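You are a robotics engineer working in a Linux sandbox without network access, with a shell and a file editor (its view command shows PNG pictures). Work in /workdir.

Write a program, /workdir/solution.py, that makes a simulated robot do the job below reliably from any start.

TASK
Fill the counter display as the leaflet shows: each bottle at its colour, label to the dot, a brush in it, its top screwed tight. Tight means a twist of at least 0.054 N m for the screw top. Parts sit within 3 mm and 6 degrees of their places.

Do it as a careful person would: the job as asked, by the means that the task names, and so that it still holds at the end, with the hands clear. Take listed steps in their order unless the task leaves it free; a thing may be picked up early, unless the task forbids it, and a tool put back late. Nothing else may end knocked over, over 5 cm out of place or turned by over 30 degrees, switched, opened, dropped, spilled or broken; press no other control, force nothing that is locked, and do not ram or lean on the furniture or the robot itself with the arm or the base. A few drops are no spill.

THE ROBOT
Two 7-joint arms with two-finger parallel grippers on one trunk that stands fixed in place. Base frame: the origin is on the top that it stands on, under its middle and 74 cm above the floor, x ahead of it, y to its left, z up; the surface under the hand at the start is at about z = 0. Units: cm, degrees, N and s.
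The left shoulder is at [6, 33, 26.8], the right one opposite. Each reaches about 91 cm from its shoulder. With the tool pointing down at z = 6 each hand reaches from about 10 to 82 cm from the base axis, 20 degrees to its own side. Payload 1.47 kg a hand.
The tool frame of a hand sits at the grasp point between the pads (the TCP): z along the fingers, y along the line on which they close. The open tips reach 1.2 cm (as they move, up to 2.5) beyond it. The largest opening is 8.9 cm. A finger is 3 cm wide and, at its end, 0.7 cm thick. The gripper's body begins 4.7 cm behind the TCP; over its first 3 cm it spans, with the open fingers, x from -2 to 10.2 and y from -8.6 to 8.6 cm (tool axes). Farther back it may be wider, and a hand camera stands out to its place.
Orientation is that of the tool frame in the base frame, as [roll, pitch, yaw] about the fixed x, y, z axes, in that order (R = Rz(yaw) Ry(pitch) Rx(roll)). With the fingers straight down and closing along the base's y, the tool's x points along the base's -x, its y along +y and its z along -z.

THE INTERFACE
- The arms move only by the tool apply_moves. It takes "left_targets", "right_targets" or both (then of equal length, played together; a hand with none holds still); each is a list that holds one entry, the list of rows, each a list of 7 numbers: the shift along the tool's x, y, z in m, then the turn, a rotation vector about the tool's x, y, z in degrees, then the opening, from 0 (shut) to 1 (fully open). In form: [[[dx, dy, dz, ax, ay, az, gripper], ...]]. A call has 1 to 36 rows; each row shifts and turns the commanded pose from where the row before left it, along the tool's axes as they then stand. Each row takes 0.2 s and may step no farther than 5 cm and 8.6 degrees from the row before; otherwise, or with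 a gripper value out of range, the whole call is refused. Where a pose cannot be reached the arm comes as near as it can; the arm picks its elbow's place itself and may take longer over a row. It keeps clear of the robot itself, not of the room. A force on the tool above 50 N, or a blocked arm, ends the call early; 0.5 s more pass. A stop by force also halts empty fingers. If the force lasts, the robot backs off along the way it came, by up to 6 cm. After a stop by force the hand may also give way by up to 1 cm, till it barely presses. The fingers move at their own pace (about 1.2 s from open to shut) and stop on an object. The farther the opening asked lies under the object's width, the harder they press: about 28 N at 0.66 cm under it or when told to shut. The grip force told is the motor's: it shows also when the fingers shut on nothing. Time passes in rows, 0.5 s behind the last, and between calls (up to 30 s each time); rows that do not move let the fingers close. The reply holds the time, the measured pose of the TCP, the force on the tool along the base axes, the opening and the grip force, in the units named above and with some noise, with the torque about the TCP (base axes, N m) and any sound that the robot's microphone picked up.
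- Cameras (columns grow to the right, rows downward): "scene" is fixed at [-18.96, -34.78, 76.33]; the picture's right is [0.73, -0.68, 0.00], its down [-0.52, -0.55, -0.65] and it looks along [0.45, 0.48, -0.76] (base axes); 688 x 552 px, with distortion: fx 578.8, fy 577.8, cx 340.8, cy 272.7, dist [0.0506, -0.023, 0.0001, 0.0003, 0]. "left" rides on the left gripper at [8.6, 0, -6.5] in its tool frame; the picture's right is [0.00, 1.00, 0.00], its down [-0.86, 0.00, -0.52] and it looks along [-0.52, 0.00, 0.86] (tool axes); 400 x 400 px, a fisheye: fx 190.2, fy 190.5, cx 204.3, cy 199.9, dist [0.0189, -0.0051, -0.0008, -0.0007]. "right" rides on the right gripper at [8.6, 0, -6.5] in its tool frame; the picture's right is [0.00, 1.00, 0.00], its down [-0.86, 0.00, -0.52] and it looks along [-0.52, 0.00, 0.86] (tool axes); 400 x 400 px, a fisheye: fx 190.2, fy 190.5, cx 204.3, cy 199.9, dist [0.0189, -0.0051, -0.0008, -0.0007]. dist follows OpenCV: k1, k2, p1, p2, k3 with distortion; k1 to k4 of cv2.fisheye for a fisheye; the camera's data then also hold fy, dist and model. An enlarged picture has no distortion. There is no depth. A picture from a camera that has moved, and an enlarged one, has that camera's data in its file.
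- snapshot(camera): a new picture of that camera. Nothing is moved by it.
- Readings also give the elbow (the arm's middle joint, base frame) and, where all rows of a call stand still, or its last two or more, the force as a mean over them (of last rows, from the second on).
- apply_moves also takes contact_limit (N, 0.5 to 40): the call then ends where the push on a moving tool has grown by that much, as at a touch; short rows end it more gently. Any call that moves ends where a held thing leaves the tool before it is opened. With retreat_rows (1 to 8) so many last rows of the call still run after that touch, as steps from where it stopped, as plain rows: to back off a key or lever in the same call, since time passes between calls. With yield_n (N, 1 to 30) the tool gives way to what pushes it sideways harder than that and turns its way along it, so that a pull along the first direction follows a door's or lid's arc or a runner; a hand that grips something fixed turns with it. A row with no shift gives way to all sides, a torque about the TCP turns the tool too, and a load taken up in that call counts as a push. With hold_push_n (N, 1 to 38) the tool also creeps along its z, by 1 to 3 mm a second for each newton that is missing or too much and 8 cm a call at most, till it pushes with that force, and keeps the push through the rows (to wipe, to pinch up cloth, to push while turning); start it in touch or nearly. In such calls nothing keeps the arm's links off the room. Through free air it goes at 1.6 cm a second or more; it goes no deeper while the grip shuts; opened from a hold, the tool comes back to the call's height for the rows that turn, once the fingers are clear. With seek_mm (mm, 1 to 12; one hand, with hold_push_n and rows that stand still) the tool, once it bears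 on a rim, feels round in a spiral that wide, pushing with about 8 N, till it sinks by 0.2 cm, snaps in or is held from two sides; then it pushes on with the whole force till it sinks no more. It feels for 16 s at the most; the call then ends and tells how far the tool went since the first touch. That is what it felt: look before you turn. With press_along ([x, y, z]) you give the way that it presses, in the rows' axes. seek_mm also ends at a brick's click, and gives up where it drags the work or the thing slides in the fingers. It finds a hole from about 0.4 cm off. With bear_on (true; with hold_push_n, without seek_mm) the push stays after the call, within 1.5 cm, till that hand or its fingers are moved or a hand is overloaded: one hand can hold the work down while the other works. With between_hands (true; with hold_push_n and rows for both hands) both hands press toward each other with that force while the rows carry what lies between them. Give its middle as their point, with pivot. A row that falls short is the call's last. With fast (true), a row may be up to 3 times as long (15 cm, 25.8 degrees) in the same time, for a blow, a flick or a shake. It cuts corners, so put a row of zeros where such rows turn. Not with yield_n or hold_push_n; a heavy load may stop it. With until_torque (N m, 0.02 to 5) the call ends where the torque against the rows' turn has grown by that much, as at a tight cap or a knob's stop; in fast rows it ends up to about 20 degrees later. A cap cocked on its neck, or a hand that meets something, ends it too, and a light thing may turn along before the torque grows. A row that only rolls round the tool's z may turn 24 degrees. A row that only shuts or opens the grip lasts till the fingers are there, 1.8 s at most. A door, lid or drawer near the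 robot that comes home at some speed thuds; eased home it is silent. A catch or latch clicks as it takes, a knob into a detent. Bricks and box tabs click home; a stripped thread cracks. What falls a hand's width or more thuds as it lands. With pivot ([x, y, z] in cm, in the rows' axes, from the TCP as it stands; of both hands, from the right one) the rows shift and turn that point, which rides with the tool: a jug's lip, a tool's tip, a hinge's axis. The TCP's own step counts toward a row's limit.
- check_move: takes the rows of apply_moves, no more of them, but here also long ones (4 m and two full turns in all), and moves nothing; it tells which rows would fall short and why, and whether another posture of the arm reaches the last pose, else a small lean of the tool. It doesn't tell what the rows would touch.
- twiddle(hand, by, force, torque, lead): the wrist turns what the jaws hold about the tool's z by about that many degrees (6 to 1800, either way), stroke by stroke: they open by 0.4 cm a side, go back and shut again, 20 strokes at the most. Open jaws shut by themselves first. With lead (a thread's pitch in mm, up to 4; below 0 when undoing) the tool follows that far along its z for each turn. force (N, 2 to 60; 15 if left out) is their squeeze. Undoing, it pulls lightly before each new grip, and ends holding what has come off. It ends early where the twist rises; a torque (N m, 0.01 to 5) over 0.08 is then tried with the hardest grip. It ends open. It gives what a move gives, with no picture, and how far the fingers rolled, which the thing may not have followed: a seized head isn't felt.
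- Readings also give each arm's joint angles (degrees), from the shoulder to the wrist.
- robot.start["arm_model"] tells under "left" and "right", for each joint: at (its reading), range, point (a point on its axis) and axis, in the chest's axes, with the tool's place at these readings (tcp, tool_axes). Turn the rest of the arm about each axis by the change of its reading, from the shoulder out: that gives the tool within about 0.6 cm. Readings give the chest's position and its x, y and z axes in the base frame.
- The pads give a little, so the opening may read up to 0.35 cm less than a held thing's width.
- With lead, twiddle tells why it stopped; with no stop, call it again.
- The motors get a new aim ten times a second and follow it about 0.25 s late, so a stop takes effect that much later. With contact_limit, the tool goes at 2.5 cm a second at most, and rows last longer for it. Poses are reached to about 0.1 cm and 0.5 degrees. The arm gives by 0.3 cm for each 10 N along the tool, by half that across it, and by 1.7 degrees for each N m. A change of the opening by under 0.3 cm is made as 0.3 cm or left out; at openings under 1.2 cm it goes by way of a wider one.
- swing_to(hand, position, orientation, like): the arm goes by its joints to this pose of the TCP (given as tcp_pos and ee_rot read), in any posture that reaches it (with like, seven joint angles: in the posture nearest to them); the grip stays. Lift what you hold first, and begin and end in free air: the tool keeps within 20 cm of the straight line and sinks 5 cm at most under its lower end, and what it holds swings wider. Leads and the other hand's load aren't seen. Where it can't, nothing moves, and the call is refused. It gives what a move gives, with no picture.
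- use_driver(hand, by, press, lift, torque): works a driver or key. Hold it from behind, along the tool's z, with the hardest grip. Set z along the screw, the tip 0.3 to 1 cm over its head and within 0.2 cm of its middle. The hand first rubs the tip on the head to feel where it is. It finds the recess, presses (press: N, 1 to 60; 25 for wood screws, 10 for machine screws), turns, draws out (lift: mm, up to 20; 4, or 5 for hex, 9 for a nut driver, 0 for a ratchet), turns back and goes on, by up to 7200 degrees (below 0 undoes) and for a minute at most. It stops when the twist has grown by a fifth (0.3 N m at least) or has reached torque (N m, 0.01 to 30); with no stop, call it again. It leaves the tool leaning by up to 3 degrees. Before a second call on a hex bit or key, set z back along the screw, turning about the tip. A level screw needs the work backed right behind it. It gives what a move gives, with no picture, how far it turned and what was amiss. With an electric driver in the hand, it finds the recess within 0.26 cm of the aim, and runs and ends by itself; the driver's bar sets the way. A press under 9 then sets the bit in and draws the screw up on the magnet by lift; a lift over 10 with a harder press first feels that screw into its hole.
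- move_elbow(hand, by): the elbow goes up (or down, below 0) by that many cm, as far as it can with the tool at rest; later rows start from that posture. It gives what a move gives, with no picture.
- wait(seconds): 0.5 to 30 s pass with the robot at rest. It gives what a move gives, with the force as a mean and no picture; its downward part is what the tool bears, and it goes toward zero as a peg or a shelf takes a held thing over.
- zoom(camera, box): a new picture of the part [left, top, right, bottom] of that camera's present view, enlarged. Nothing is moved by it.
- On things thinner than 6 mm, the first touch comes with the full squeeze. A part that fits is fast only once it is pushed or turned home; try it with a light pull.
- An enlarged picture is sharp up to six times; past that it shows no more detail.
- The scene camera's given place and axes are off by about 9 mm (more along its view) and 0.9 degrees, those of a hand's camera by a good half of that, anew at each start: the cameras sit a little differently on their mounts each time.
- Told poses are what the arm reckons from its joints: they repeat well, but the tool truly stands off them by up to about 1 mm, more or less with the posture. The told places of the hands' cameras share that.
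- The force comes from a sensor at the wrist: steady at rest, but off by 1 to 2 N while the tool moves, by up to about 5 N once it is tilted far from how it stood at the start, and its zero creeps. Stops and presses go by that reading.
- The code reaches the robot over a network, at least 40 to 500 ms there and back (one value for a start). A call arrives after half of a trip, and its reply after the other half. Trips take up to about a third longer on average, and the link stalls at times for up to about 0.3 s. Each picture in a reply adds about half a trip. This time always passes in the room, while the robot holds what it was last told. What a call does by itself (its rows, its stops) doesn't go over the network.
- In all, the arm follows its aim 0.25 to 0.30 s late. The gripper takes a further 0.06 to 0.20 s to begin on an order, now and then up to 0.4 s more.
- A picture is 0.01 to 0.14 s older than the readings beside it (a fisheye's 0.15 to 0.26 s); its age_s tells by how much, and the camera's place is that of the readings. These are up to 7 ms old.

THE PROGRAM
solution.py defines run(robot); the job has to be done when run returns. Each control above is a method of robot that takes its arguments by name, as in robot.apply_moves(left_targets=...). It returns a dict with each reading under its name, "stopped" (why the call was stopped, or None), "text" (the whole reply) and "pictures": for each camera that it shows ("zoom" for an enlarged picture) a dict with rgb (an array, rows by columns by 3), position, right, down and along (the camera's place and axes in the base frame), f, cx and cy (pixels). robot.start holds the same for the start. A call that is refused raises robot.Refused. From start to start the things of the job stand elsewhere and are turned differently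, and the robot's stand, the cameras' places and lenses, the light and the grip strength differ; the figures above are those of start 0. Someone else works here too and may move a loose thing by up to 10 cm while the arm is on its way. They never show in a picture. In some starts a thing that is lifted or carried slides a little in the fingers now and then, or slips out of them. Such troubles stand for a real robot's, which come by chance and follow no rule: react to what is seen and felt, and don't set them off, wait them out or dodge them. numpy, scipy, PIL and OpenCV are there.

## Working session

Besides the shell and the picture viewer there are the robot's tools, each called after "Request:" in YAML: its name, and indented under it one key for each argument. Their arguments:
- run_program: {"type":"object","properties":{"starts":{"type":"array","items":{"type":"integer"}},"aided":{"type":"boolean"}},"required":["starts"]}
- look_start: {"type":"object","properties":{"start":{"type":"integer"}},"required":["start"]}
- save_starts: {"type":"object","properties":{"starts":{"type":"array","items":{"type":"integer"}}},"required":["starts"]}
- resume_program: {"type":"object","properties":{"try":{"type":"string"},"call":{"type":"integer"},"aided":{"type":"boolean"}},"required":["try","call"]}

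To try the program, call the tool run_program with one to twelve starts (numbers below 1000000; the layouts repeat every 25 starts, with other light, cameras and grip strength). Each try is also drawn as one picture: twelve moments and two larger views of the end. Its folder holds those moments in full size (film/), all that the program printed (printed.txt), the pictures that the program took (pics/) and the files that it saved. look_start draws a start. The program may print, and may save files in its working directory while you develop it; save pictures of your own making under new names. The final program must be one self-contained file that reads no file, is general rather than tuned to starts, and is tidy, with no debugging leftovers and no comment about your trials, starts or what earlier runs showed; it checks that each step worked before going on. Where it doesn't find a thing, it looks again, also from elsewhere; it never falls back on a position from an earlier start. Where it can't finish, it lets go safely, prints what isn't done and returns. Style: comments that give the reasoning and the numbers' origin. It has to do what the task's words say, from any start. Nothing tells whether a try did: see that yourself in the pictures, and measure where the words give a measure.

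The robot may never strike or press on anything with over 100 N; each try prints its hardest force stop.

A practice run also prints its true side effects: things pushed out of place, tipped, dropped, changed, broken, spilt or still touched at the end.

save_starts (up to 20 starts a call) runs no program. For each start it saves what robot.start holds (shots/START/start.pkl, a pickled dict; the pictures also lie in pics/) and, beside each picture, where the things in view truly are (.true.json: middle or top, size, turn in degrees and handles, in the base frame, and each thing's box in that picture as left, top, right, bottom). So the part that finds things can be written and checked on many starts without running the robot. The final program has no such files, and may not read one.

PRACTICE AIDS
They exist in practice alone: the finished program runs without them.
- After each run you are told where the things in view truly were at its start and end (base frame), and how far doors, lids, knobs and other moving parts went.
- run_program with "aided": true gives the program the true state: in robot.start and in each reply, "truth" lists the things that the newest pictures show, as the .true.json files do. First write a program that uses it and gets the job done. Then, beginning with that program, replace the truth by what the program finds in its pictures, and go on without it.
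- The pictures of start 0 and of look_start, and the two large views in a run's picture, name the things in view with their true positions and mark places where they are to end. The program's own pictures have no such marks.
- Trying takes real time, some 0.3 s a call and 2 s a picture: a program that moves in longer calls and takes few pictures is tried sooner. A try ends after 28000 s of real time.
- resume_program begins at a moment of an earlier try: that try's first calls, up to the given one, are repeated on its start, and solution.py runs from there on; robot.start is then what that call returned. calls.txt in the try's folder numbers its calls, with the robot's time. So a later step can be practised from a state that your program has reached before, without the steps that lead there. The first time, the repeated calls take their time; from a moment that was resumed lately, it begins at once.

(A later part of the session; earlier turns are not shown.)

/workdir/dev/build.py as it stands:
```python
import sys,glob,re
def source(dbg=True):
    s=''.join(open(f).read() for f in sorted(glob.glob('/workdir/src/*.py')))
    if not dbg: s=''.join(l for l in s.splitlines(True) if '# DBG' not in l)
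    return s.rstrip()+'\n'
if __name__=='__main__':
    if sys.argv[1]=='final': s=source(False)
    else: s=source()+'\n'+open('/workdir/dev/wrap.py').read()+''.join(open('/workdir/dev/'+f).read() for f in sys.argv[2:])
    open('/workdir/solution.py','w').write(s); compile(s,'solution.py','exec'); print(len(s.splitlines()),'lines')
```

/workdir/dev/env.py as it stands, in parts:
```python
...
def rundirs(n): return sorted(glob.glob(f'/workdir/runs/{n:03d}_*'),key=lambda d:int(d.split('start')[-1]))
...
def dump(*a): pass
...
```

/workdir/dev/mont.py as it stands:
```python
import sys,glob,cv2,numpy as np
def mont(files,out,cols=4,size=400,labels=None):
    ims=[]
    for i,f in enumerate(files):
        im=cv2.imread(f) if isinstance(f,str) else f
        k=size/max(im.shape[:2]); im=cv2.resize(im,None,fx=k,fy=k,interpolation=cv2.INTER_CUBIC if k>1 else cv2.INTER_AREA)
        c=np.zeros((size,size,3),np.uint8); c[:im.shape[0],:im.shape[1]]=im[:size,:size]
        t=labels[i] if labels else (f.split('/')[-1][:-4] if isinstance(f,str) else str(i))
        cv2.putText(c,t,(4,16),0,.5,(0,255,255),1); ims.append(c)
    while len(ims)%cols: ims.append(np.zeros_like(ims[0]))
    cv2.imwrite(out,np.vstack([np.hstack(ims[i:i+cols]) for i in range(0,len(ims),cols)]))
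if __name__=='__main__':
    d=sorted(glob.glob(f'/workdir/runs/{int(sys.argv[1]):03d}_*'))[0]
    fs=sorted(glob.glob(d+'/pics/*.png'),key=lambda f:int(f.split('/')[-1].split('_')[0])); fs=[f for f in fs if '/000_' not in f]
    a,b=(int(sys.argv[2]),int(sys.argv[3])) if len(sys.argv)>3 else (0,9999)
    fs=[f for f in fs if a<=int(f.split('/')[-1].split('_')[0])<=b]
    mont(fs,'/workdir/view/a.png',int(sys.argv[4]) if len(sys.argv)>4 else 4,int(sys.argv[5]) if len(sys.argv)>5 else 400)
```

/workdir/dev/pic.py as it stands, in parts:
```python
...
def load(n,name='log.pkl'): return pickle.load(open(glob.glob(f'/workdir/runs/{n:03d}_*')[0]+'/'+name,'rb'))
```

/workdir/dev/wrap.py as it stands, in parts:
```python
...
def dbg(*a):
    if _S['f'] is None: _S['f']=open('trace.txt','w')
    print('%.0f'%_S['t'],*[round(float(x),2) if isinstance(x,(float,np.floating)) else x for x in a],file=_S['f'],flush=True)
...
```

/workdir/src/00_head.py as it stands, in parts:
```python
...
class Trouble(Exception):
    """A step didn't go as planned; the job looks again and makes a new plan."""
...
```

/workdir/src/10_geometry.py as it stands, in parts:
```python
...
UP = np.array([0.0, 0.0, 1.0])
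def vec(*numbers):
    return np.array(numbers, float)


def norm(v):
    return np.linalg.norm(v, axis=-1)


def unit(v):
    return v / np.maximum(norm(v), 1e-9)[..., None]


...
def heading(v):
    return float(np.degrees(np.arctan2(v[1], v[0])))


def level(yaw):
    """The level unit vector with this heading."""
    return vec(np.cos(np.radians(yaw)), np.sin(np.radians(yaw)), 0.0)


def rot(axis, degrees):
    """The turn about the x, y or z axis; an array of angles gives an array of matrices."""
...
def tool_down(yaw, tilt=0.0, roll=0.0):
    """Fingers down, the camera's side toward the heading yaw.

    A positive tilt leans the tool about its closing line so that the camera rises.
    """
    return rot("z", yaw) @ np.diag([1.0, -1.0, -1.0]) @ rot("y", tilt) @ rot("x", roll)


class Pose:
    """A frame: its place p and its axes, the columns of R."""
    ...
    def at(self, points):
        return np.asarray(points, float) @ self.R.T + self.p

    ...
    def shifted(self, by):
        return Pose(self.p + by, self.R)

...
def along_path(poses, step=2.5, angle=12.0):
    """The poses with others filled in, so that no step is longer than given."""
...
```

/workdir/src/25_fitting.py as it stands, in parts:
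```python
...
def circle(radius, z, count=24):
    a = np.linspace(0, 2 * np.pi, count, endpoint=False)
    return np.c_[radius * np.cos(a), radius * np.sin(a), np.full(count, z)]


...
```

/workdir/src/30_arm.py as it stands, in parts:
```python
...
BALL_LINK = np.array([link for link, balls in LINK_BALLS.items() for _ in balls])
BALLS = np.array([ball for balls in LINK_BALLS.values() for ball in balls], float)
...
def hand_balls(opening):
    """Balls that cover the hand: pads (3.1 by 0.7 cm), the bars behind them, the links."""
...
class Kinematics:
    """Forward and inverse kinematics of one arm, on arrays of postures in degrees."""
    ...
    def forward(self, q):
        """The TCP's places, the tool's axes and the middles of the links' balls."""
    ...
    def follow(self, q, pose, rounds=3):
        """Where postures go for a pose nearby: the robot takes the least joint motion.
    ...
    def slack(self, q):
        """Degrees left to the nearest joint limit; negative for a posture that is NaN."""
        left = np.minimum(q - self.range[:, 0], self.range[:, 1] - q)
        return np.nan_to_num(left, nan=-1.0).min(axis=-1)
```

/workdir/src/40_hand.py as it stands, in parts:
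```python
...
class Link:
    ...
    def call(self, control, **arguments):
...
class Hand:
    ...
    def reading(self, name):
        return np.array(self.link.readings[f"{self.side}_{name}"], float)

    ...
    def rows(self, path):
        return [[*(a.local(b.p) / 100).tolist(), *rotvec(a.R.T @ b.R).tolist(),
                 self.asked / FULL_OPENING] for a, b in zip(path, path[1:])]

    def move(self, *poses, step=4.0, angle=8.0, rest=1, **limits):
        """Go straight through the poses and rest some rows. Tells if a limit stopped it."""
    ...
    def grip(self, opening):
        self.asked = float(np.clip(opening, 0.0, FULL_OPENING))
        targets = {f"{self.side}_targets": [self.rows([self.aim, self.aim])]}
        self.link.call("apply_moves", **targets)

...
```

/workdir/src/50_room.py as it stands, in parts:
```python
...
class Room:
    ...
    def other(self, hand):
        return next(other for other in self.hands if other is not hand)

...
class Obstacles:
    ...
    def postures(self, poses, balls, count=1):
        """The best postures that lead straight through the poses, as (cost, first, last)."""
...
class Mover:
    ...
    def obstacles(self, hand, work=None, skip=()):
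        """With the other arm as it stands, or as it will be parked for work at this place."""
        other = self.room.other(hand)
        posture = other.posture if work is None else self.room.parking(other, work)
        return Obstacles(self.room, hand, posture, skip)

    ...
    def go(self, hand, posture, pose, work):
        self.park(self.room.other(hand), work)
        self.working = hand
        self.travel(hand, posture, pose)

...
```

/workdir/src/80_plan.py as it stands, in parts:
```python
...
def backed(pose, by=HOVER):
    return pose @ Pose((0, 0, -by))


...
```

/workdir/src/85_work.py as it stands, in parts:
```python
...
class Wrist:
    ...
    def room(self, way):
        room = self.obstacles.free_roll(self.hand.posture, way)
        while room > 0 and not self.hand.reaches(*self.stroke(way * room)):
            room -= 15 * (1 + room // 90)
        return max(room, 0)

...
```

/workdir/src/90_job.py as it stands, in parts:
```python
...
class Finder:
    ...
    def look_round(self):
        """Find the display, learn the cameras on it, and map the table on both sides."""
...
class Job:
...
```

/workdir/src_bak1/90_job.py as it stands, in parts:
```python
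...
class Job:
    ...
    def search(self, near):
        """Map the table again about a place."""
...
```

View /workdir/view/a.png

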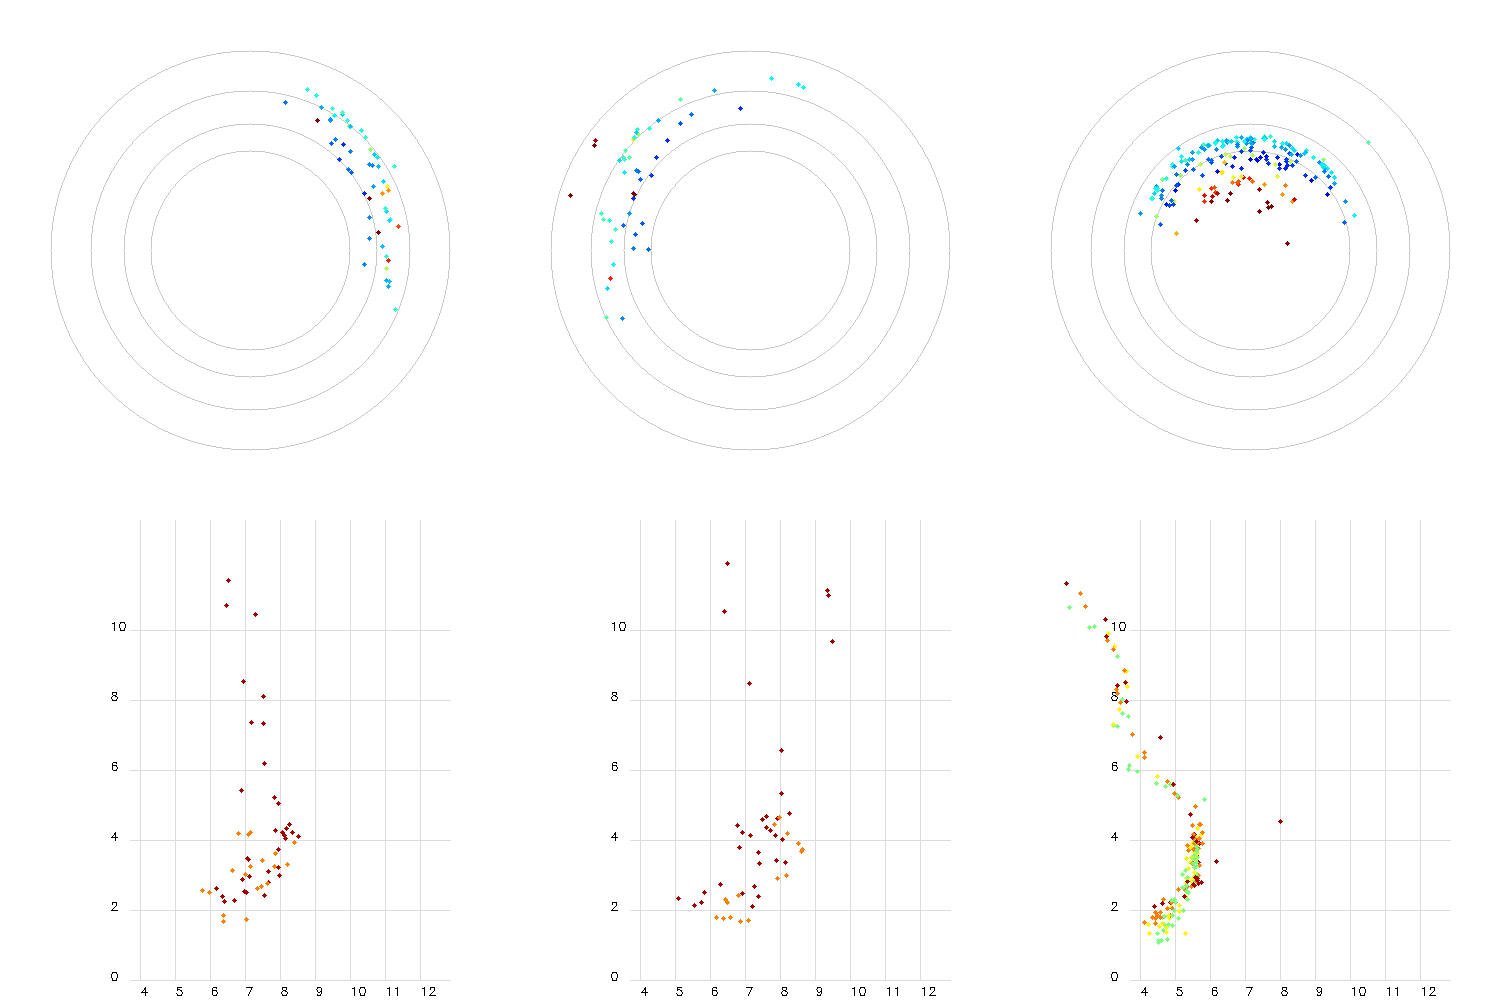

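```bash
cd /workdir/dev; cat > x3.py <<'EOF'
def _probe(self):
    rng=np.random.default_rng(int(abs(self.room.hands[0].pose.p[0]+self.room.hands[1].pose.p[1])*1000)%1000); out=[]; real=[]; room,mover=self.room,self.mover
    self.finder.look_round(); dbg('sides',room.sides)
    for hand in room.hands:
        n=0
        for it in range(3000):
            if n>=80: break
            kind=('own','own','own','post','other')[n%5]
            c={'own':hand.arm.shoulder,'post':vec(0,0,0),'other':room.other(hand).arm.shoulder}[kind]*(1,1,0)
            a=rng.uniform(-100,100) if kind=='post' else rng.uniform(-150,150)
            lean=rng.choice([0,0,15,30,38,45,58,58,70]); away=a+rng.uniform(-70,70)
            if lean==0: R=tool_down(rng.uniform(0,360))
            elif rng.random()<0.5: R=tool_down(away,lean)
            else: R=tool_down(away+180,-lean)
            if (-R[:,2])@level(away)<-0.01: R=rot('z',180)@R
            pose=Pose(c+level(a)*rng.uniform(15,24)+UP*rng.uniform(16,20),R)
            op=rng.choice([1.0,2.9,3.4,4.6,4.6,8.0])
            ob=mover.obstacles(hand,c+level(a)*12); P=ob.postures([pose],hand_balls(op),3)
            P=[p for p in P if p[0]<6]
            if not P: continue
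            q=P[rng.integers(len(P))][1]
            try:
                hand.grip(op); mover.go(hand,q,pose,c+level(a)*12); hand.move(pose,rest=0)
            except Trouble as e: dbg('TROUBLE',e); continue
            n+=1
            for k in range(8):
                z=rng.uniform(1.5,5) if k%2 else rng.uniform(5,14)
                R2=rot('z',rng.uniform(-25,25))@R
                if k<6:
                    S=Pose((*pose.p[:2],z),R2); d=-level(a+rng.uniform(-25,25)); path=along_path([hand.aim,S],3.0,20)+[S.shifted(d*0.75*(i+1)) for i in range(28)]
                else:
                    T=Pose(c+level(a+rng.uniform(-20,20))*rng.uniform(5,11)+UP*z,R2); S=backed(T,14); path=along_path([hand.aim,S],4.0,25)[:8]+[backed(S,-0.75*(i+1)) for i in range(28)]
                try: t=self.link.robot.check_move(**{hand.side+'_targets':[hand.rows(path)]})['text']
                except Exception as e: t='ERR '+str(e)
                out.append(dict(side=hand.side,q=hand.posture,oq=room.other(hand).posture,w=hand.opening,g=None,path=[(p.p,p.R) for p in path],text=t,post=kind=='post',kind=kind))
            if kind!='post':
                back=hand.aim; goal=back.shifted(-level(a+rng.uniform(-20,20))*16+UP*rng.uniform(0,6)); path=along_path([back,goal],1.0,8); 
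                t=self.link.robot.check_move(**{hand.side+'_targets':[hand.rows(path)]})['text']
                import re
                m=re.search(r"\(row (\d+): (.*?); short",t)
                if m and 'meet' in m.group(2):
                    r=self.link.call('apply_moves',**{hand.side+'_targets':[hand.rows(path[:int(m.group(1))+1])+hand.rows([back]*3)]},contact_limit=8)
                    real.append(dict(side=hand.side,q=hand.posture,oq=room.other(hand).posture,w=hand.opening,text=r['text'],stopped=r['stopped'],kind=kind,pose=(hand.pose.p,hand.pose.R),f=hand.reading('wrist_force')))
                    hand.aim=hand.pose
                    try: hand.move(back,rest=0)
                    except Trouble as e: dbg('TROUBLE',e)
            _pk.dump(out,open('probes.pkl','wb')); _pk.dump(real,open('real.pkl','wb'))
    raise Trouble('probes only')
Job.do=_probe
EOF
python3 build.py dev x3.py
```

```text
2669 lines
```

Request:
run_program:
  starts: [112,121,113]

```text
start 112: the program ran to its end; ended at 3300 s after 2831 calls; force stops 0; side effects: none; picture: runs/031_start112/film.png
truly, at the start (base frame, cm): counter display middle [23.5, -20.0, 1.1], turned -90.0 degrees; square bottle middle [7.1, 17.1, 2.5], turned -156.0 degrees; bottle brush insert middle [21.2, -41.9, 3.4], turned -97.0 degrees; square bottle middle [24.9, -59.2, 2.5], turned 70.0 degrees; bottle brush insert middle [20.7, -45.4, 3.4], turned -97.0 degrees; square bottle middle [26.8, 12.1, 2.5], turned 7.0 degrees; bottle brush insert middle [20.3, -48.9, 3.4], turned -97.0 degrees; square bottle middle [10.4, 2.6, 2.5], turned 124.0 degrees; bottle brush insert middle [25.1, -42.4, 3.4], turned -97.0 degrees; square bottle middle [28.6, 19.6, 2.5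], turned 153.0 degrees; bottle brush insert middle [24.7, -45.9, 3.4], turned -97.0 degrees; square bottle middle [17.2, -57.9, 2.5], turned -37.0 degrees; bottle brush insert middle [24.3, -49.4, 3.4], turned -97.0 degrees; header card middle [31.9, -47.7, 6.1], turned -91.0 degrees; screw top middle [11.5, -9.1, 1.0], turned 104.0 degrees; screw top middle [18.1, 0.5, 1.0], turned 141.0 degrees
truly, at the end (base frame, cm): counter display middle [23.5, -20.0, 1.1], turned -90.0 degrees; square bottle middle [7.1, 17.1, 2.5], turned -156.0 degrees; square bottle middle [26.8, 12.1, 2.5], turned 7.0 degrees; square bottle middle [10.4, 2.6, 2.5], turned 124.0 degrees; square bottle middle [28.6, 19.6, 2.5], turned 153.0 degrees; header card middle [31.9, -47.7, 6.1], turned -91.0 degrees; screw top middle [11.5, -9.1, 1.0], turned 104.0 degrees; screw top middle [18.1, 0.5, 1.0], turned 141.0 degrees; screw top middle [27.5, 4.3, 1.7], turned -102.0 degrees; screw top middle [15.9, 8.0, 1.0], turned 150.0 degrees; screw top middle [32.7, -15.8, 1.0], turned -111.0 degrees; screw top middle [33.6, 2.5, 1.0], turned 117.0 degrees
Not done: 6 x bottle, 6 x brush, 6 x top, 1 x card, as probes only.

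start 121: the program ran to its end; ended at 2974 s after 2810 calls; force stops 0; side effects: none; picture: runs/031_start121/film.png
truly, at the start (base frame, cm): counter display middle [23.5, 20.0, 1.1], turned -90.0 degrees; square bottle middle [13.8, 57.0, 2.5], turned -101.0 degrees; bottle brush insert middle [10.0, 0.8, 3.4], turned -99.0 degrees; square bottle middle [17.5, -16.8, 2.5], turned -148.0 degrees; bottle brush insert middle [9.4, -2.7, 3.4], turned -99.0 degrees; square bottle middle [19.1, 56.3, 2.5], turned -82.0 degrees; bottle brush insert middle [8.9, -6.2, 3.4], turned -99.0 degrees; square bottle middle [17.9, 50.1, 2.5], turned 24.0 degrees; bottle brush insert middle [13.9, 0.2, 3.4], turned -99.0 degrees; square bottle middle [33.9, 61.6, 2.5], turned -10.0 degrees; bottle brush insert middle [13.4, -3.3, 3.4], turned -99.0 degrees; square bottle middle [32.2, -13.0, 2.5], turned -68.0 degrees; bottle brush insert middle [12.9, -6.8, 3.4], turned -99.0 degrees; header card middle [41.4, 4.6, 6.1], turned -105.0 degrees; screw top middle [8.0, 23.3, 1.0], turned -79.0 degrees; screw top middle [3.3, 41.2, 1.0], turned -87.0 degrees
truly, at the end (base frame, cm): counter display middle [23.5, 20.0, 1.1], turned -90.0 degrees; square bottle middle [13.8, 57.0, 2.5], turned -101.0 degrees; bottle brush insert middle [10.0, 0.8, 3.4], turned -99.0 degrees; square bottle middle [17.5, -16.8, 2.5], turned -148.0 degrees; bottle brush insert middle [9.4, -2.7, 3.4], turned -99.0 degrees; square bottle middle [19.1, 56.3, 2.5], turned -82.0 degrees; bottle brush insert middle [8.9, -6.2, 3.4], turned -99.0 degrees; square bottle middle [17.9, 50.1, 2.5], turned 24.0 degrees; bottle brush insert middle [13.9, 0.2, 3.4], turned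 -99.0 degrees; square bottle middle [33.9, 61.6, 2.5], turned -10.0 degrees; bottle brush insert middle [13.4, -3.3, 3.4], turned -99.0 degrees; square bottle middle [32.2, -13.0, 2.5], turned -68.0 degrees; bottle brush insert middle [12.9, -6.8, 3.4], turned -99.0 degrees; header card middle [41.4, 4.6, 6.1], turned -105.0 degrees; screw top middle [8.0, 23.3, 1.0], turned -79.0 degrees; screw top middle [37.9, 31.0, 1.0], turned -133.0 degrees
Not done: 6 x bottle, 6 x brush, 6 x top, 1 x card, as probes only.

start 113: the program ran to its end; ended at 2753 s after 2849 calls; force stops 0; side effects: none; picture: runs/031_start113/film.png
truly, at the start (base frame, cm): counter display middle [23.2, -0.6, 1.1], turned -85.0 degrees; square bottle middle [12.9, 40.9, 2.5], turned 80.0 degrees; bottle brush insert middle [22.5, -21.0, 3.4], turned -99.0 degrees; square bottle middle [9.7, -12.7, 2.5], turned 169.0 degrees; bottle brush insert middle [22.0, -24.5, 3.4], turned -99.0 degrees; square bottle middle [14.5, 27.6, 2.5], turned -159.0 degrees; bottle brush insert middle [21.4, -27.9, 3.4], turned -99.0 degrees; square bottle middle [21.1, 33.4, 2.5], turned -99.0 degrees; bottle brush insert middle [26.5, -21.6, 3.4], turned -99.0 degrees; square bottle middle [15.7, 34.8, 2.5], turned 4.0 degrees; bottle brush insert middle [25.9, -25.1, 3.4], turned -99.0 degrees; square bottle middle [25.1, -36.4, 2.5], turned -23.0 degrees; bottle brush insert middle [25.4, -28.6, 3.4], turned -99.0 degrees; header card middle [35.6, -29.7, 6.1], turned -88.0 degrees; screw top middle [12.5, 10.0, 1.0], turned 140.0 degrees; screw top middle [12.5, 21.7, 1.7], turned -62.0 degrees
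truly, at the end (base frame, cm): counter display middle [23.2, -0.6, 1.1], turned -85.0 degrees; square bottle middle [12.9, 40.9, 2.5], turned 80.0 degrees; bottle brush insert middle [22.5, -21.0, 3.4], turned -99.0 degrees; square bottle middle [9.7, -12.7, 2.5], turned 169.0 degrees; bottle brush insert middle [22.0, -24.5, 3.4], turned -99.0 degrees; square bottle middle [14.5, 27.6, 2.5], turned -159.0 degrees; bottle brush insert middle [21.4, -27.9, 3.4], turned -99.0 degrees; square bottle middle [21.1, 33.4, 2.5], turned -99.0 degrees; bottle brush insert middle [26.5, -21.6, 3.4], turned -99.0 degrees; square bottle middle [15.7, 34.8, 2.5], turned 4.0 degrees; bottle brush insert middle [25.9, -25.1, 3.4], turned -99.0 degrees; square bottle middle [25.1, -36.4, 2.5], turned -23.0 degrees; bottle brush insert middle [25.4, -28.6, 3.4], turned -99.0 degrees; header card middle [35.6, -29.7, 6.1], turned -88.0 degrees; screw top middle [12.5, 10.0, 1.0], turned 140.0 degrees; screw top middle [12.5, 21.7, 1.7], turned -62.0 degrees
Not done: 6 x bottle, 6 x brush, 6 x top, 1 x card, as probes only.
```

```bash
cd /workdir/dev; cat > w2.py <<'EOF'
from env import *
import re,collections
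D=[]
for d in rundirs(30)+rundirs(31):
    P=pickle.load(open(d+'/probes.pkl','rb')); st=pickle.load(open(d+'/log.pkl','rb'))['start']
    K={s:Kinematics(st,s) for s in('left','right')}; O={'left':'right','right':'left'}
    for p in P:
        if p['g'] is not None: continue
        m=re.search(r"row ([\d, ]+) \(row (\d+): (.*?); short by ([\d\.]+) cm",p['text'])
        if not m or 'meet' not in m.group(3): continue
        rows=[int(x) for x in m.group(1).split(',')]; k=int(m.group(2)); by=float(m.group(4))
        path=[Pose(*x) for x in p['path']]; n0=len(path)-28
        if k<=n0 or rows[:3]!=[k,k+1,k+2]: continue
        q=p['q'][None]; arm=K[p['side']]
        for pose in path[1:k]: q=arm.follow(q,pose)
        B=path[k].shifted(-by*unit(path[k].p-path[k-1].p)); q=arm.follow(q,B)
        if np.isnan(q).any() or arm.slack(q)[0]<0: continue
        D.append(dict(side=p['side'],q=q[0],oq=p['oq'],w=p['w'],B=(B.p,B.R),kind=p.get('kind','post' if p['post'] else 'own'),why=m.group(3),d=unit(path[k].p-path[k-1].p),by=by,real=False))
    if '031' in d:
        for p in pickle.load(open(d+'/real.pkl','rb')):
            m=re.search(r"\(row (\d+): (.*?); short by ([\d\.]+) cm",p['text'])
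            if m and 'meet' in m.group(2) and not p['stopped']: D.append(dict(side=p['side'],q=p['q'],oq=p['oq'],w=p['w'],B=p['pose'],kind=p['kind'],why=m.group(2),by=float(m.group(3)),real=True))
            else: print('real?',p['stopped'],m and m.group(2))
pickle.dump((D,st),open('probes.pkl','wb'))
print(len(D),collections.Counter((e['kind'],e['why'][-12:],e['real']) for e in D))
EOF
python3 w2.py | sort | uniq -c
cat > w3.py <<'EOF'
from env import *
D,st=pickle.load(open('probes.pkl','rb')); K={s:Kinematics(st,s) for s in('left','right')}
img=np.full((1000,1500,3),255,np.uint8)
def dot(x,y,c,r=2): cv2.circle(img,(int(x),int(y)),r,tuple(int(v) for v in c),-1)
def col(t): return cv2.applyColorMap(np.uint8([[np.clip(t,0,1)*255]]),cv2.COLORMAP_JET)[0,0]
S=18
for cx in (250,750,1250):
    for r in (5,6.35,8,10,12): cv2.circle(img,(cx,250),int(r*S),(200,200,200),1)
    for r in range(4,13): cv2.line(img,(cx-250+r*35,520),(cx-250+r*35,980),(220,220,220)); cv2.putText(img,str(r),(cx-250+r*35,995),0,.4,(0,0,0))
    for z in range(0,12,2): cv2.line(img,(cx-120,980-z*35),(cx+200,980-z*35),(220,220,220)); cv2.putText(img,str(z),(cx-140,980-z*35),0,.4,(0,0,0))
for e in D:
    B=Pose(*e['B']); hb=hand_balls(e['w']); side=e['side'] if e['kind']=='own' else {'left':'right','right':'left'}[e['side']]
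    c=vec(0,0,0) if e['kind']=='post' else K[side].shoulder*(1,1,0)
    pts=B.at(hb[:,:3])-c; r=norm(pts[:,:2])-hb[:,3]
    lr=(norm((K[e['side']].forward(e['q'][None])[2][0]-c)[BALL_LINK>=5,:2])-BALLS[BALL_LINK>=5,3]).min()
    i=r.argmin()
    if i%14>8 or i>=28 or r[28:].min()<r[i]+1.0 or (lr<r[i]+4 and not e['kind']=='post'): continue
    p=pts[i]; u=p[:2]/norm(p[:2])*r[i]; cx=1250 if e['kind']=='post' else 250 if side=='left' else 750
    dot(cx-u[1]*S,250-u[0]*S,col(p[2]/10)); dot(cx-250+r[i]*35,980-p[2]*35,col((heading(p)+150)/300))
cv2.imwrite('/workdir/view/a.png',img)
EOF
python3 w3.py
```

```text
      1 4328 Counter({('own', "robot's body", False): 2026, ('post', "robot's body", False): 1430, ('other', "robot's body", False): 470, ('own', "robot's body", True): 198, ('other', 'he other arm', False): 103, ('other', 'he other arm', True): 88, ('post', 'he other arm', False): 9, ('other', "robot's body", True): 4})
     73 real? None None
      1 real? stopped in row 1 (left hand): the arm was blocked (forearm on something outside); the commanded pose is now the measured one None
      1 real? stopped in row 1 (left hand): the arm was blocked (upper arm on something outside); the commanded pose is now the measured one None
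      2 real? stopped in row 1 (left hand): the arm was blocked; the commanded pose is now the measured one None
      1 real? stopped in row 16 (left hand): the arm was blocked (upper arm on something outside); the commanded pose is now the measured one None
      1 real? stopped in row 2 (left hand): the arm was blocked (forearm on something outside); the commanded pose is now the measured one None
      1 real? stopped in row 5 (left hand): the arm was blocked (upper arm on something outside); the commanded pose is now the measured one None
      1 real? stopped in row 7 (left hand): the arm was blocked (forearm on something outside); the commanded pose is now the measured one None
      1 real? stopped in row 7 (left hand): the arm was blocked (upper arm on something outside); the commanded pose is now the measured one None
      1 real? stopped in row 8 (left hand): the arm was blocked (forearm on something outside); the commanded pose is now the measured one None
```

View /workdir/view/a.png

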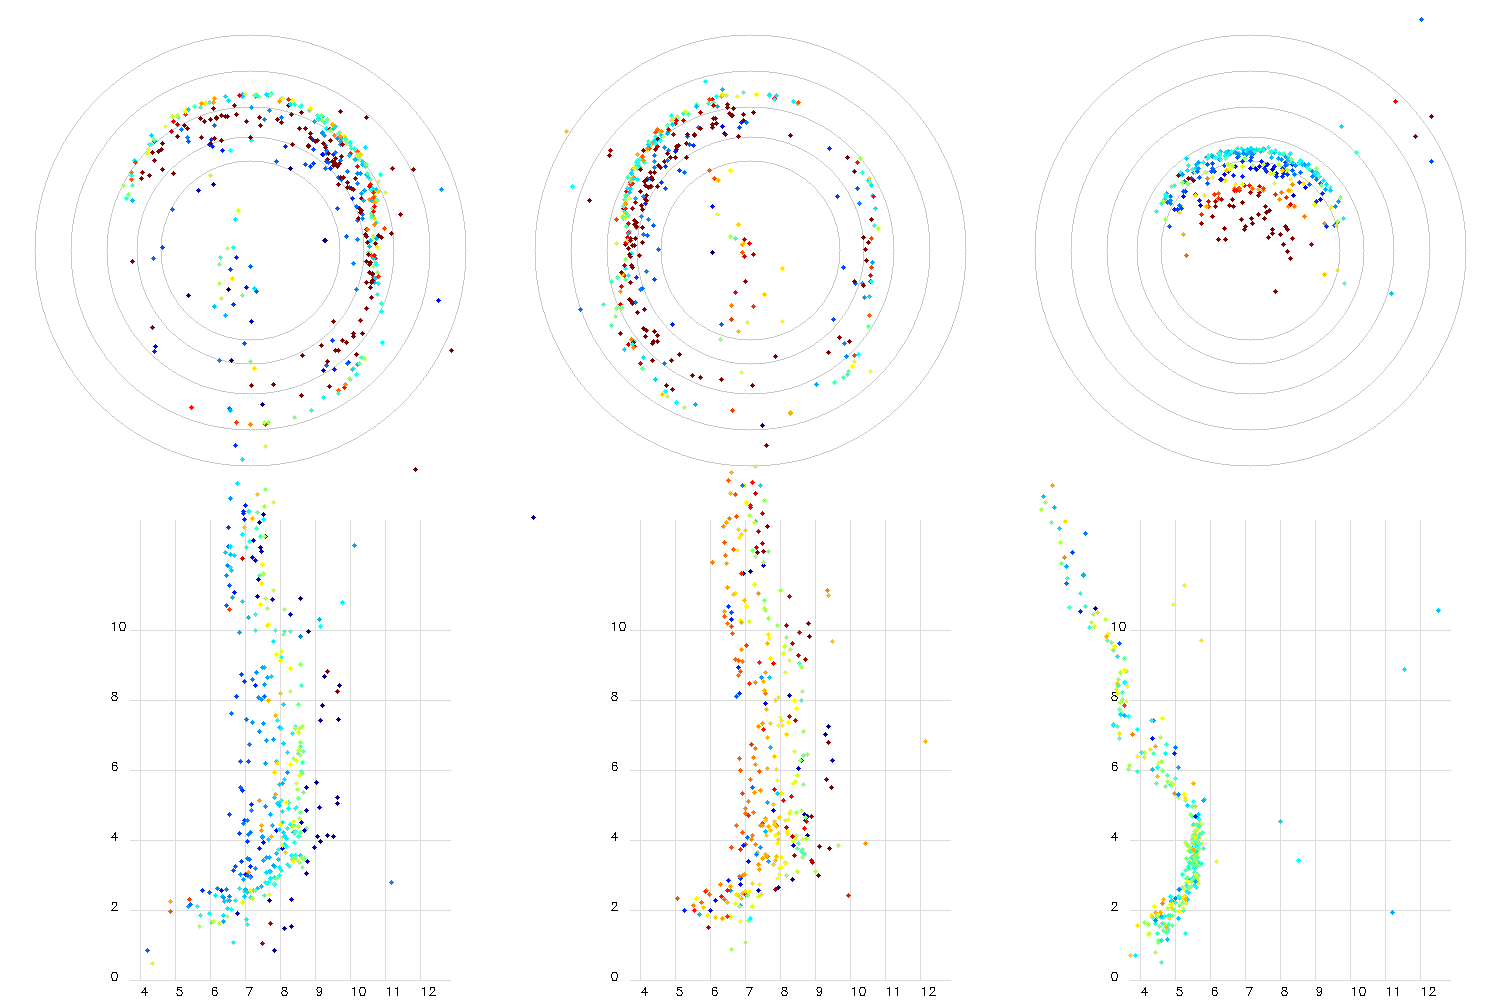

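```bash
cd /workdir/dev; grep -h sides ../runs/031*/trace.txt; cat > w4.py <<'EOF'
from env import *
for d in rundirs(31):
    st=pickle.load(open(d+'/log.pkl','rb'))['start']; K={s:Kinematics(st,s) for s in('left','right')}
    for p in pickle.load(open(d+'/real.pkl','rb')):
        if p['stopped']:
            L=K[p['side']].forward(p['q'][None])[2][0]; i=(L[:,1]+BALLS[:,3]).argmax(); j=(L[:,0]-BALLS[:,3]).argmin()
            print(d[-3:],p['kind'],p['stopped'][17:75],p['q'].round(),'ymax',L[i].round(),BALLS[i,3],'xmin',L[j].round(),p['pose'][0].round())
EOF
python3 w4.py; grep -c . ../runs/031*/printed.txt; grep -h "blocked" ../runs/031*/trace.txt | cut -c1-140 | head -30
```

```text
288 sides [np.float64(-84.0), 52.0]
265 sides [np.float64(-61.0), np.float64(61.0)]
248 sides [-52.0, np.float64(81.0)]
112 own  (left hand): the arm was blocked (upper arm on something  [ -61.   31. -128.  151.   19.  111.  -12.] ymax [ 7. 50. 52.] 4.3 xmin [-24.  29.  33.] [-4. 36. 19.]
112 own (left hand): the arm was blocked; the commanded pose is no [ 44. -55.  27. 164.  23.  70. 124.] ymax [-5. 50. 50.] 4.4 xmin [-15.  44.  46.] [13. 11. 17.]
112 own (left hand): the arm was blocked (upper arm on something o [ 107.  -44.  -16.  159.   -5.   79. -154.] ymax [ 7. 49. 52.] 4.3 xmin [-2. 35. 27.] [ 5. 14. 18.]
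112 own (left hand): the arm was blocked (upper arm on something o [ 73. -46.  20. 159.   7.  78. -33.] ymax [ 6. 50. 53.] 4.4 xmin [-6. 49. 50.] [ 6. 13. 18.]
112 own (left hand): the arm was blocked (forearm on something out [ 86. -42.  -6. 156. -18. 102. -20.] ymax [13. 50. 51.] 4.4 xmin [-2. 32. 27.] [15. 24. 21.]
112 own (left hand): the arm was blocked (upper arm on something o [ -99.   33. -106.  141.   -3.   98.  -42.] ymax [-3. 51. 49.] 4.3 xmin [-28.  20.  34.] [-7. 20. 20.]
112 own (left hand): the arm was blocked; the commanded pose is no [ 42. -63.  38. 161.  34.  79. -63.] ymax [-9. 50. 48.] 4.4 xmin [-18.  45.  41.] [ 7. 10. 19.]
112 own (left hand): the arm was blocked (forearm on something out [ 34. -64.  26. 164.  24.  78. -62.] ymax [-10.  50.  47.] 4.4 xmin [-19.  42.  42.] [14. 14. 19.]
112 own (left hand): the arm was blocked (forearm on something out [ 58. -47.  28. 158.  -3.  85. 130.] ymax [ 1. 49. 53.] 4.4 xmin [-10.  46.  49.] [13. 17. 20.]
112 own (left hand): the arm was blocked (forearm on something out [ 68. -44.  10. 162.  16.  75.  27.] ymax [ 6. 50. 52.] 4.4 xmin [-6. 47. 51.] [ 6. 13. 16.]
../runs/031_start112/printed.txt:1
../runs/031_start113/printed.txt:1
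../runs/031_start121/printed.txt:1
395   TEXT apply_moves ['the left upper arm leant on something, up to 58 N', 'hardest press of base, trunk or arm so far: 57 N', 'stops so f
418   TEXT swing_to ['the left wrist leant on something, up to 91 N', 'hardest press of base, trunk or arm so far: 57 N', 'stops so far: 2',
418 TROUBLE the left arm's swing ended early: stopped (left hand): the arm was blocked; the commanded pose is now the measured one
466   TEXT apply_moves ['the left forearm leant on something, up to 59 N', 'hardest press of base, trunk or arm so far: 57 N', 'stops so far
495   TEXT apply_moves ['the left upper arm leant on something, up to 52 N', 'hardest press of base, trunk or arm so far: 57 N', 'stops so f
563   TEXT apply_moves ['the left upper arm leant on something, up to 20 N', 'hardest press of base, trunk or arm so far: 57 N', 'stops so f
1144   TEXT apply_moves ['the left forearm leant on something, up to 72 N', 'hardest press of base, trunk or arm so far: 69 N', 'stops so fa
1222   TEXT swing_to ['the left forearm leant on something, up to 21 N', 'hardest press of base, trunk or arm so far: 69 N', 'stops so far: 
1222 TROUBLE the left arm's swing ended early: stopped (left hand): the arm was blocked (forearm on something outside); the commanded pose i
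1322   TEXT apply_moves ['the left upper arm leant on something, up to 51 N', 'hardest press of base, trunk or arm so far: 69 N', 'stops so 
1370   TEXT apply_moves ['the left forearm leant on something, up to 62 N', 'hardest press of base, trunk or arm so far: 69 N', 'stops so fa
1371   TEXT apply_moves ['the left forearm leant on something, up to 58 N', 'hardest press of base, trunk or arm so far: 69 N', 'stops so fa
1507   TEXT apply_moves ['the left forearm leant on something, up to 76 N', 'hardest press of base, trunk or arm so far: 69 N', 'stops so fa
1509   TEXT apply_moves ['the left forearm leant on something, up to 55 N', 'hardest press of base, trunk or arm so far: 69 N', 'stops so fa
1540   TEXT apply_moves ['the left forearm leant on something, up to 67 N', 'hardest press of base, trunk or arm so far: 69 N', 'stops so fa
1819   TEXT apply_moves ['the left forearm leant on something, up to 48 N', 'hardest press of base, trunk or arm so far: 69 N', 'stops so fa
```

```bash
cd /workdir/dev; sed -n 1,400p ../runs/031_start112/trace.txt | awk '$1>=385 && $1<=425' | cut -c1-330; head -3 ../runs/031_start112/calls.txt; awk '{print}' ../runs/031_start112/calls.txt | grep -n " 39[3-9]\.\| 4[01][0-9]\." | cut -c1-200 | head -40
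```

```text
395   TEXT apply_moves ['the left upper arm leant on something, up to 58 N', 'hardest press of base, trunk or arm so far: 57 N', 'stops so far: 1', 'stopped in row 16 (left hand): the arm was blocked (upper arm on something outside); the commanded pose is now the measured one']
397   TEXT apply_moves ['hardest press of base, trunk or arm so far: 57 N', 'stops so far: 1']
399   TEXT apply_moves ['hardest press of base, trunk or arm so far: 57 N', 'stops so far: 1']
400   TEXT apply_moves ['hardest press of base, trunk or arm so far: 57 N', 'stops so far: 1']
400 TROUBLE there is no free way for the left arm
405   TEXT apply_moves ['hardest press of base, trunk or arm so far: 57 N', 'stops so far: 1']
406   TEXT swing_to ['hardest press of base, trunk or arm so far: 57 N', 'stops so far: 1']
409   TEXT swing_to ['hardest press of base, trunk or arm so far: 57 N', 'stops so far: 1']
411   TEXT swing_to ['hardest press of base, trunk or arm so far: 57 N', 'stops so far: 1']
414   TEXT swing_to ['hardest press of base, trunk or arm so far: 57 N', 'stops so far: 1']
417   TEXT swing_to ['hardest press of base, trunk or arm so far: 57 N', 'stops so far: 1']
418   TEXT swing_to ['the left wrist leant on something, up to 91 N', 'hardest press of base, trunk or arm so far: 57 N', 'stops so far: 2', 'stopped (left hand): the arm was blocked; the commanded pose is now the measured one']
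418 TROUBLE the left arm's swing ended early: stopped (left hand): the arm was blocked; the commanded pose is now the measured one
420   TEXT apply_moves ['hardest press of base, trunk or arm so far: 57 N', 'stops so far: 2']
421   TEXT apply_moves ['hardest press of base, trunk or arm so far: 57 N', 'stops so far: 2']
424   TEXT swing_to ['hardest press of base, trunk or arm so far: 57 N', 'stops so far: 2']
1 1.1 s apply_moves
2 1.4 s snapshot
3 2.5 s apply_moves
256:256 394.8 s apply_moves
257:257 397.1 s apply_moves
258:258 398.8 s apply_moves
259:259 399.7 s apply_moves
260:260 404.7 s apply_moves
261:261 405.9 s swing_to
262:262 408.9 s swing_to
263:263 411.1 s swing_to
264:264 413.6 s swing_to
265:265 416.6 s swing_to
266:266 418.4 s swing_to
267:267 419.8 s apply_moves
```

```bash
cd /workdir; cat > solution.py <<'EOF'
def run(robot):
    s=robot.start
    for k in ('left_joint angles','right_joint angles','left_tcp_pos','left_ee_rot','left_elbow','text'): print(k,str(s.get(k))[:300])
EOF
```

```text
(no output)
```

Request:
resume_program:
  try: "runs/031_start112"
  call: 266

```text
start 112: the program ran to its end; ended at 419 s after 0 calls; force stops 0; side effects: none; picture: runs/032_start112/film.png
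truly, at the start (base frame, cm): counter display middle [23.5, -20.0, 1.1], turned -90.0 degrees; square bottle middle [7.1, 17.1, 2.5], turned -156.0 degrees; bottle brush insert middle [21.2, -41.9, 3.4], turned -97.0 degrees; square bottle middle [24.9, -59.2, 2.5], turned 70.0 degrees; bottle brush insert middle [20.7, -45.4, 3.4], turned -97.0 degrees; square bottle middle [26.8, 12.1, 2.5], turned 7.0 degrees; bottle brush insert middle [20.3, -48.9, 3.4], turned -97.0 degrees; square bottle middle [10.4, 2.6, 2.5], turned 124.0 degrees; bottle brush insert middle [25.1, -42.4, 3.4], turned -97.0 degrees; square bottle middle [28.6, 19.6, 2.5], turned 153.0 degrees; bottle brush insert middle [24.7, -45.9, 3.4], turned -97.0 degrees; square bottle middle [17.2, -57.9, 2.5], turned -37.0 degrees; bottle brush insert middle [24.3, -49.4, 3.4], turned -97.0 degrees; header card middle [31.9, -47.7, 6.1], turned -91.0 degrees; screw top middle [11.5, -9.1, 1.0], turned 104.0 degrees; screw top middle [18.1, 0.5, 1.0], turned 141.0 degrees
truly, at the end (base frame, cm): counter display middle [23.5, -20.0, 1.1], turned -90.0 degrees; square bottle middle [7.1, 17.1, 2.5], turned -156.0 degrees; bottle brush insert middle [21.2, -41.9, 3.4], turned -97.0 degrees; square bottle middle [24.9, -59.2, 2.5], turned 70.0 degrees; bottle brush insert middle [20.7, -45.4, 3.4], turned -97.0 degrees; square bottle middle [26.8, 12.1, 2.5], turned 7.0 degrees; square bottle middle [10.4, 2.6, 2.5], turned 124.0 degrees; bottle brush insert middle [25.1, -42.4, 3.4], turned -97.0 degrees; square bottle middle [28.6, 19.6, 2.5], turned 153.0 degrees; bottle brush insert middle [24.7, -45.9, 3.4], turned -97.0 degrees; bottle brush insert middle [24.3, -49.4, 3.4], turned -97.0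 degrees; header card middle [31.9, -47.7, 6.1], turned -91.0 degrees; screw top middle [11.5, -9.1, 1.0], turned 104.0 degrees; screw top middle [18.1, 0.5, 1.0], turned 141.0 degrees; screw top middle [27.5, 4.3, 1.7], turned -102.0 degrees; screw top middle [15.9, 8.0, 1.0], turned 150.0 degrees
left_joint angles [-52.9, -44.0, -63.3, 94.2, 136.1, 117.8, 4.2]
right_joint angles [84.3, -25.1, 0.6, 55.3, 2.4, 34.8, -1.0]
left_tcp_pos [-22.07, 36.91, 87.32]
left_ee_rot [9.0, -42.2, 112.0]
left_elbow [-8.98, 20.91, 49.5]
text time: 418.4
left_tcp_pos: [-22.07, 36.91, 87.32]
left_ee_rot: [9.0, -42.2, 112.0]
left_wrist_force: [-0.2, -0.5, 0.7]
left_ft_torque: [0.01, 0.06, 0.04]
left_gripper_width: 2.87
left_finger_force: 0.1
left_joint angles: [-52.9, -44.0, -63.3, 94.2, 136.1, 117.8, 4.2]
left_elbow: [-8.98, 20.91, 49.5]
```

Request:
resume_program:
  try: "runs/031_start112"
  call: 265

```text
start 112: the program ran to its end; ended at 417 s after 0 calls; force stops 0; side effects: none; picture: runs/033_start112/film.png
truly, at the start (base frame, cm): counter display middle [23.5, -20.0, 1.1], turned -90.0 degrees; square bottle middle [7.1, 17.1, 2.5], turned -156.0 degrees; bottle brush insert middle [21.2, -41.9, 3.4], turned -97.0 degrees; square bottle middle [24.9, -59.2, 2.5], turned 70.0 degrees; bottle brush insert middle [20.7, -45.4, 3.4], turned -97.0 degrees; square bottle middle [26.8, 12.1, 2.5], turned 7.0 degrees; bottle brush insert middle [20.3, -48.9, 3.4], turned -97.0 degrees; square bottle middle [10.4, 2.6, 2.5], turned 124.0 degrees; bottle brush insert middle [25.1, -42.4, 3.4], turned -97.0 degrees; square bottle middle [28.6, 19.6, 2.5], turned 153.0 degrees; bottle brush insert middle [24.7, -45.9, 3.4], turned -97.0 degrees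; square bottle middle [17.2, -57.9, 2.5], turned -37.0 degrees; bottle brush insert middle [24.3, -49.4, 3.4], turned -97.0 degrees; header card middle [31.9, -47.7, 6.1], turned -91.0 degrees; screw top middle [11.5, -9.1, 1.0], turned 104.0 degrees; screw top middle [18.1, 0.5, 1.0], turned 141.0 degrees
truly, at the end (base frame, cm): counter display middle [23.5, -20.0, 1.1], turned -90.0 degrees; square bottle middle [7.1, 17.1, 2.5], turned -156.0 degrees; bottle brush insert middle [21.2, -41.9, 3.4], turned -97.0 degrees; square bottle middle [24.9, -59.2, 2.5], turned 70.0 degrees; bottle brush insert middle [20.7, -45.4, 3.4], turned -97.0 degrees; square bottle middle [26.8, 12.1, 2.5], turned 7.0 degrees; square bottle middle [10.4, 2.6, 2.5], turned 124.0 degrees; bottle brush insert middle [25.1, -42.4, 3.4], turned -97.0 degrees; square bottle middle [28.6, 19.6, 2.5], turned 153.0 degrees; bottle brush insert middle [24.7, -45.9, 3.4], turned -97.0 degrees; bottle brush insert middle [24.3, -49.4, 3.4], turned -97.0 degrees; header card middle [31.9, -47.7, 6.1], turned -91.0 degrees; screw top middle [11.5, -9.1, 1.0], turned 104.0 degrees; screw top middle [18.1, 0.5, 1.0], turned 141.0 degrees; screw top middle [27.5, 4.3, 1.7], turned -102.0 degrees; screw top middle [15.9, 8.0, 1.0], turned 150.0 degrees
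left_joint angles [-69.0, -37.7, -83.8, 100.0, 161.6, 133.4, 9.5]
right_joint angles [84.3, -25.1, 0.6, 55.3, 2.4, 34.8, -1.0]
left_tcp_pos [-32.69, 21.24, 76.61]
left_ee_rot [-17.0, -39.8, 152.9]
left_elbow [-5.08, 18.51, 50.3]
text time: 416.6
left_tcp_pos: [-32.69, 21.24, 76.61]
left_ee_rot: [-17.0, -39.8, 152.9]
left_wrist_force: [0.4, 0.1, 0.7]
left_ft_torque: [0.06, -0.01, -0.04]
left_gripper_width: 2.87
left_finger_force: 0.1
left_joint angles: [-69.0, -37.7, -83.8, 100.0, 161.6, 133.4, 9.5]
left_elbow: [-5.08, 18.51, 50.
```

```bash
cd /workdir/dev; cat > w5.py <<'EOF'
from env import *
D,st=pickle.load(open('probes.pkl','rb')); K=Kinematics(st,'left')
for q in ([-69.0, -37.7, -83.8, 100.0, 161.6, 133.4, 9.5],[-52.9, -44.0, -63.3, 94.2, 136.1, 117.8, 4.2]):
    t,R,L=K.forward(vec(*q)[None]); print(t[0],L[0][BALL_LINK>=5].round(1).tolist())
EOF
python3 w5.py; ls ../runs/032_start112/film | head -20
```

```text
[-32.69  21.26  76.63] [[-23.5, 24.4, 55.1], [-26.5, 29.1, 55.6], [-29.5, 34.9, 56.4], [-34.3, 37.4, 55.8], [-37.0, 32.9, 54.0], [-43.2, 35.0, 57.9], [-39.1, 32.4, 58.2], [-40.8, 31.9, 62.2]]
[-22.05  36.95  87.34] [[-21.4, 32.4, 60.0], [-21.7, 37.8, 61.1], [-21.4, 44.2, 62.3], [-24.5, 48.6, 63.8], [-29.2, 45.7, 64.1], [-32.1, 51.1, 68.7], [-29.5, 46.9, 68.7], [-29.8, 47.9, 72.9]]
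00_0s.png
01_26s.png
02_49s.png
03_72s.png
04_96s.png
05_122s.png
06_145s.png
07_182s.png
08_227s.png
09_295s.png
10_345s.png
11_419s.png
```

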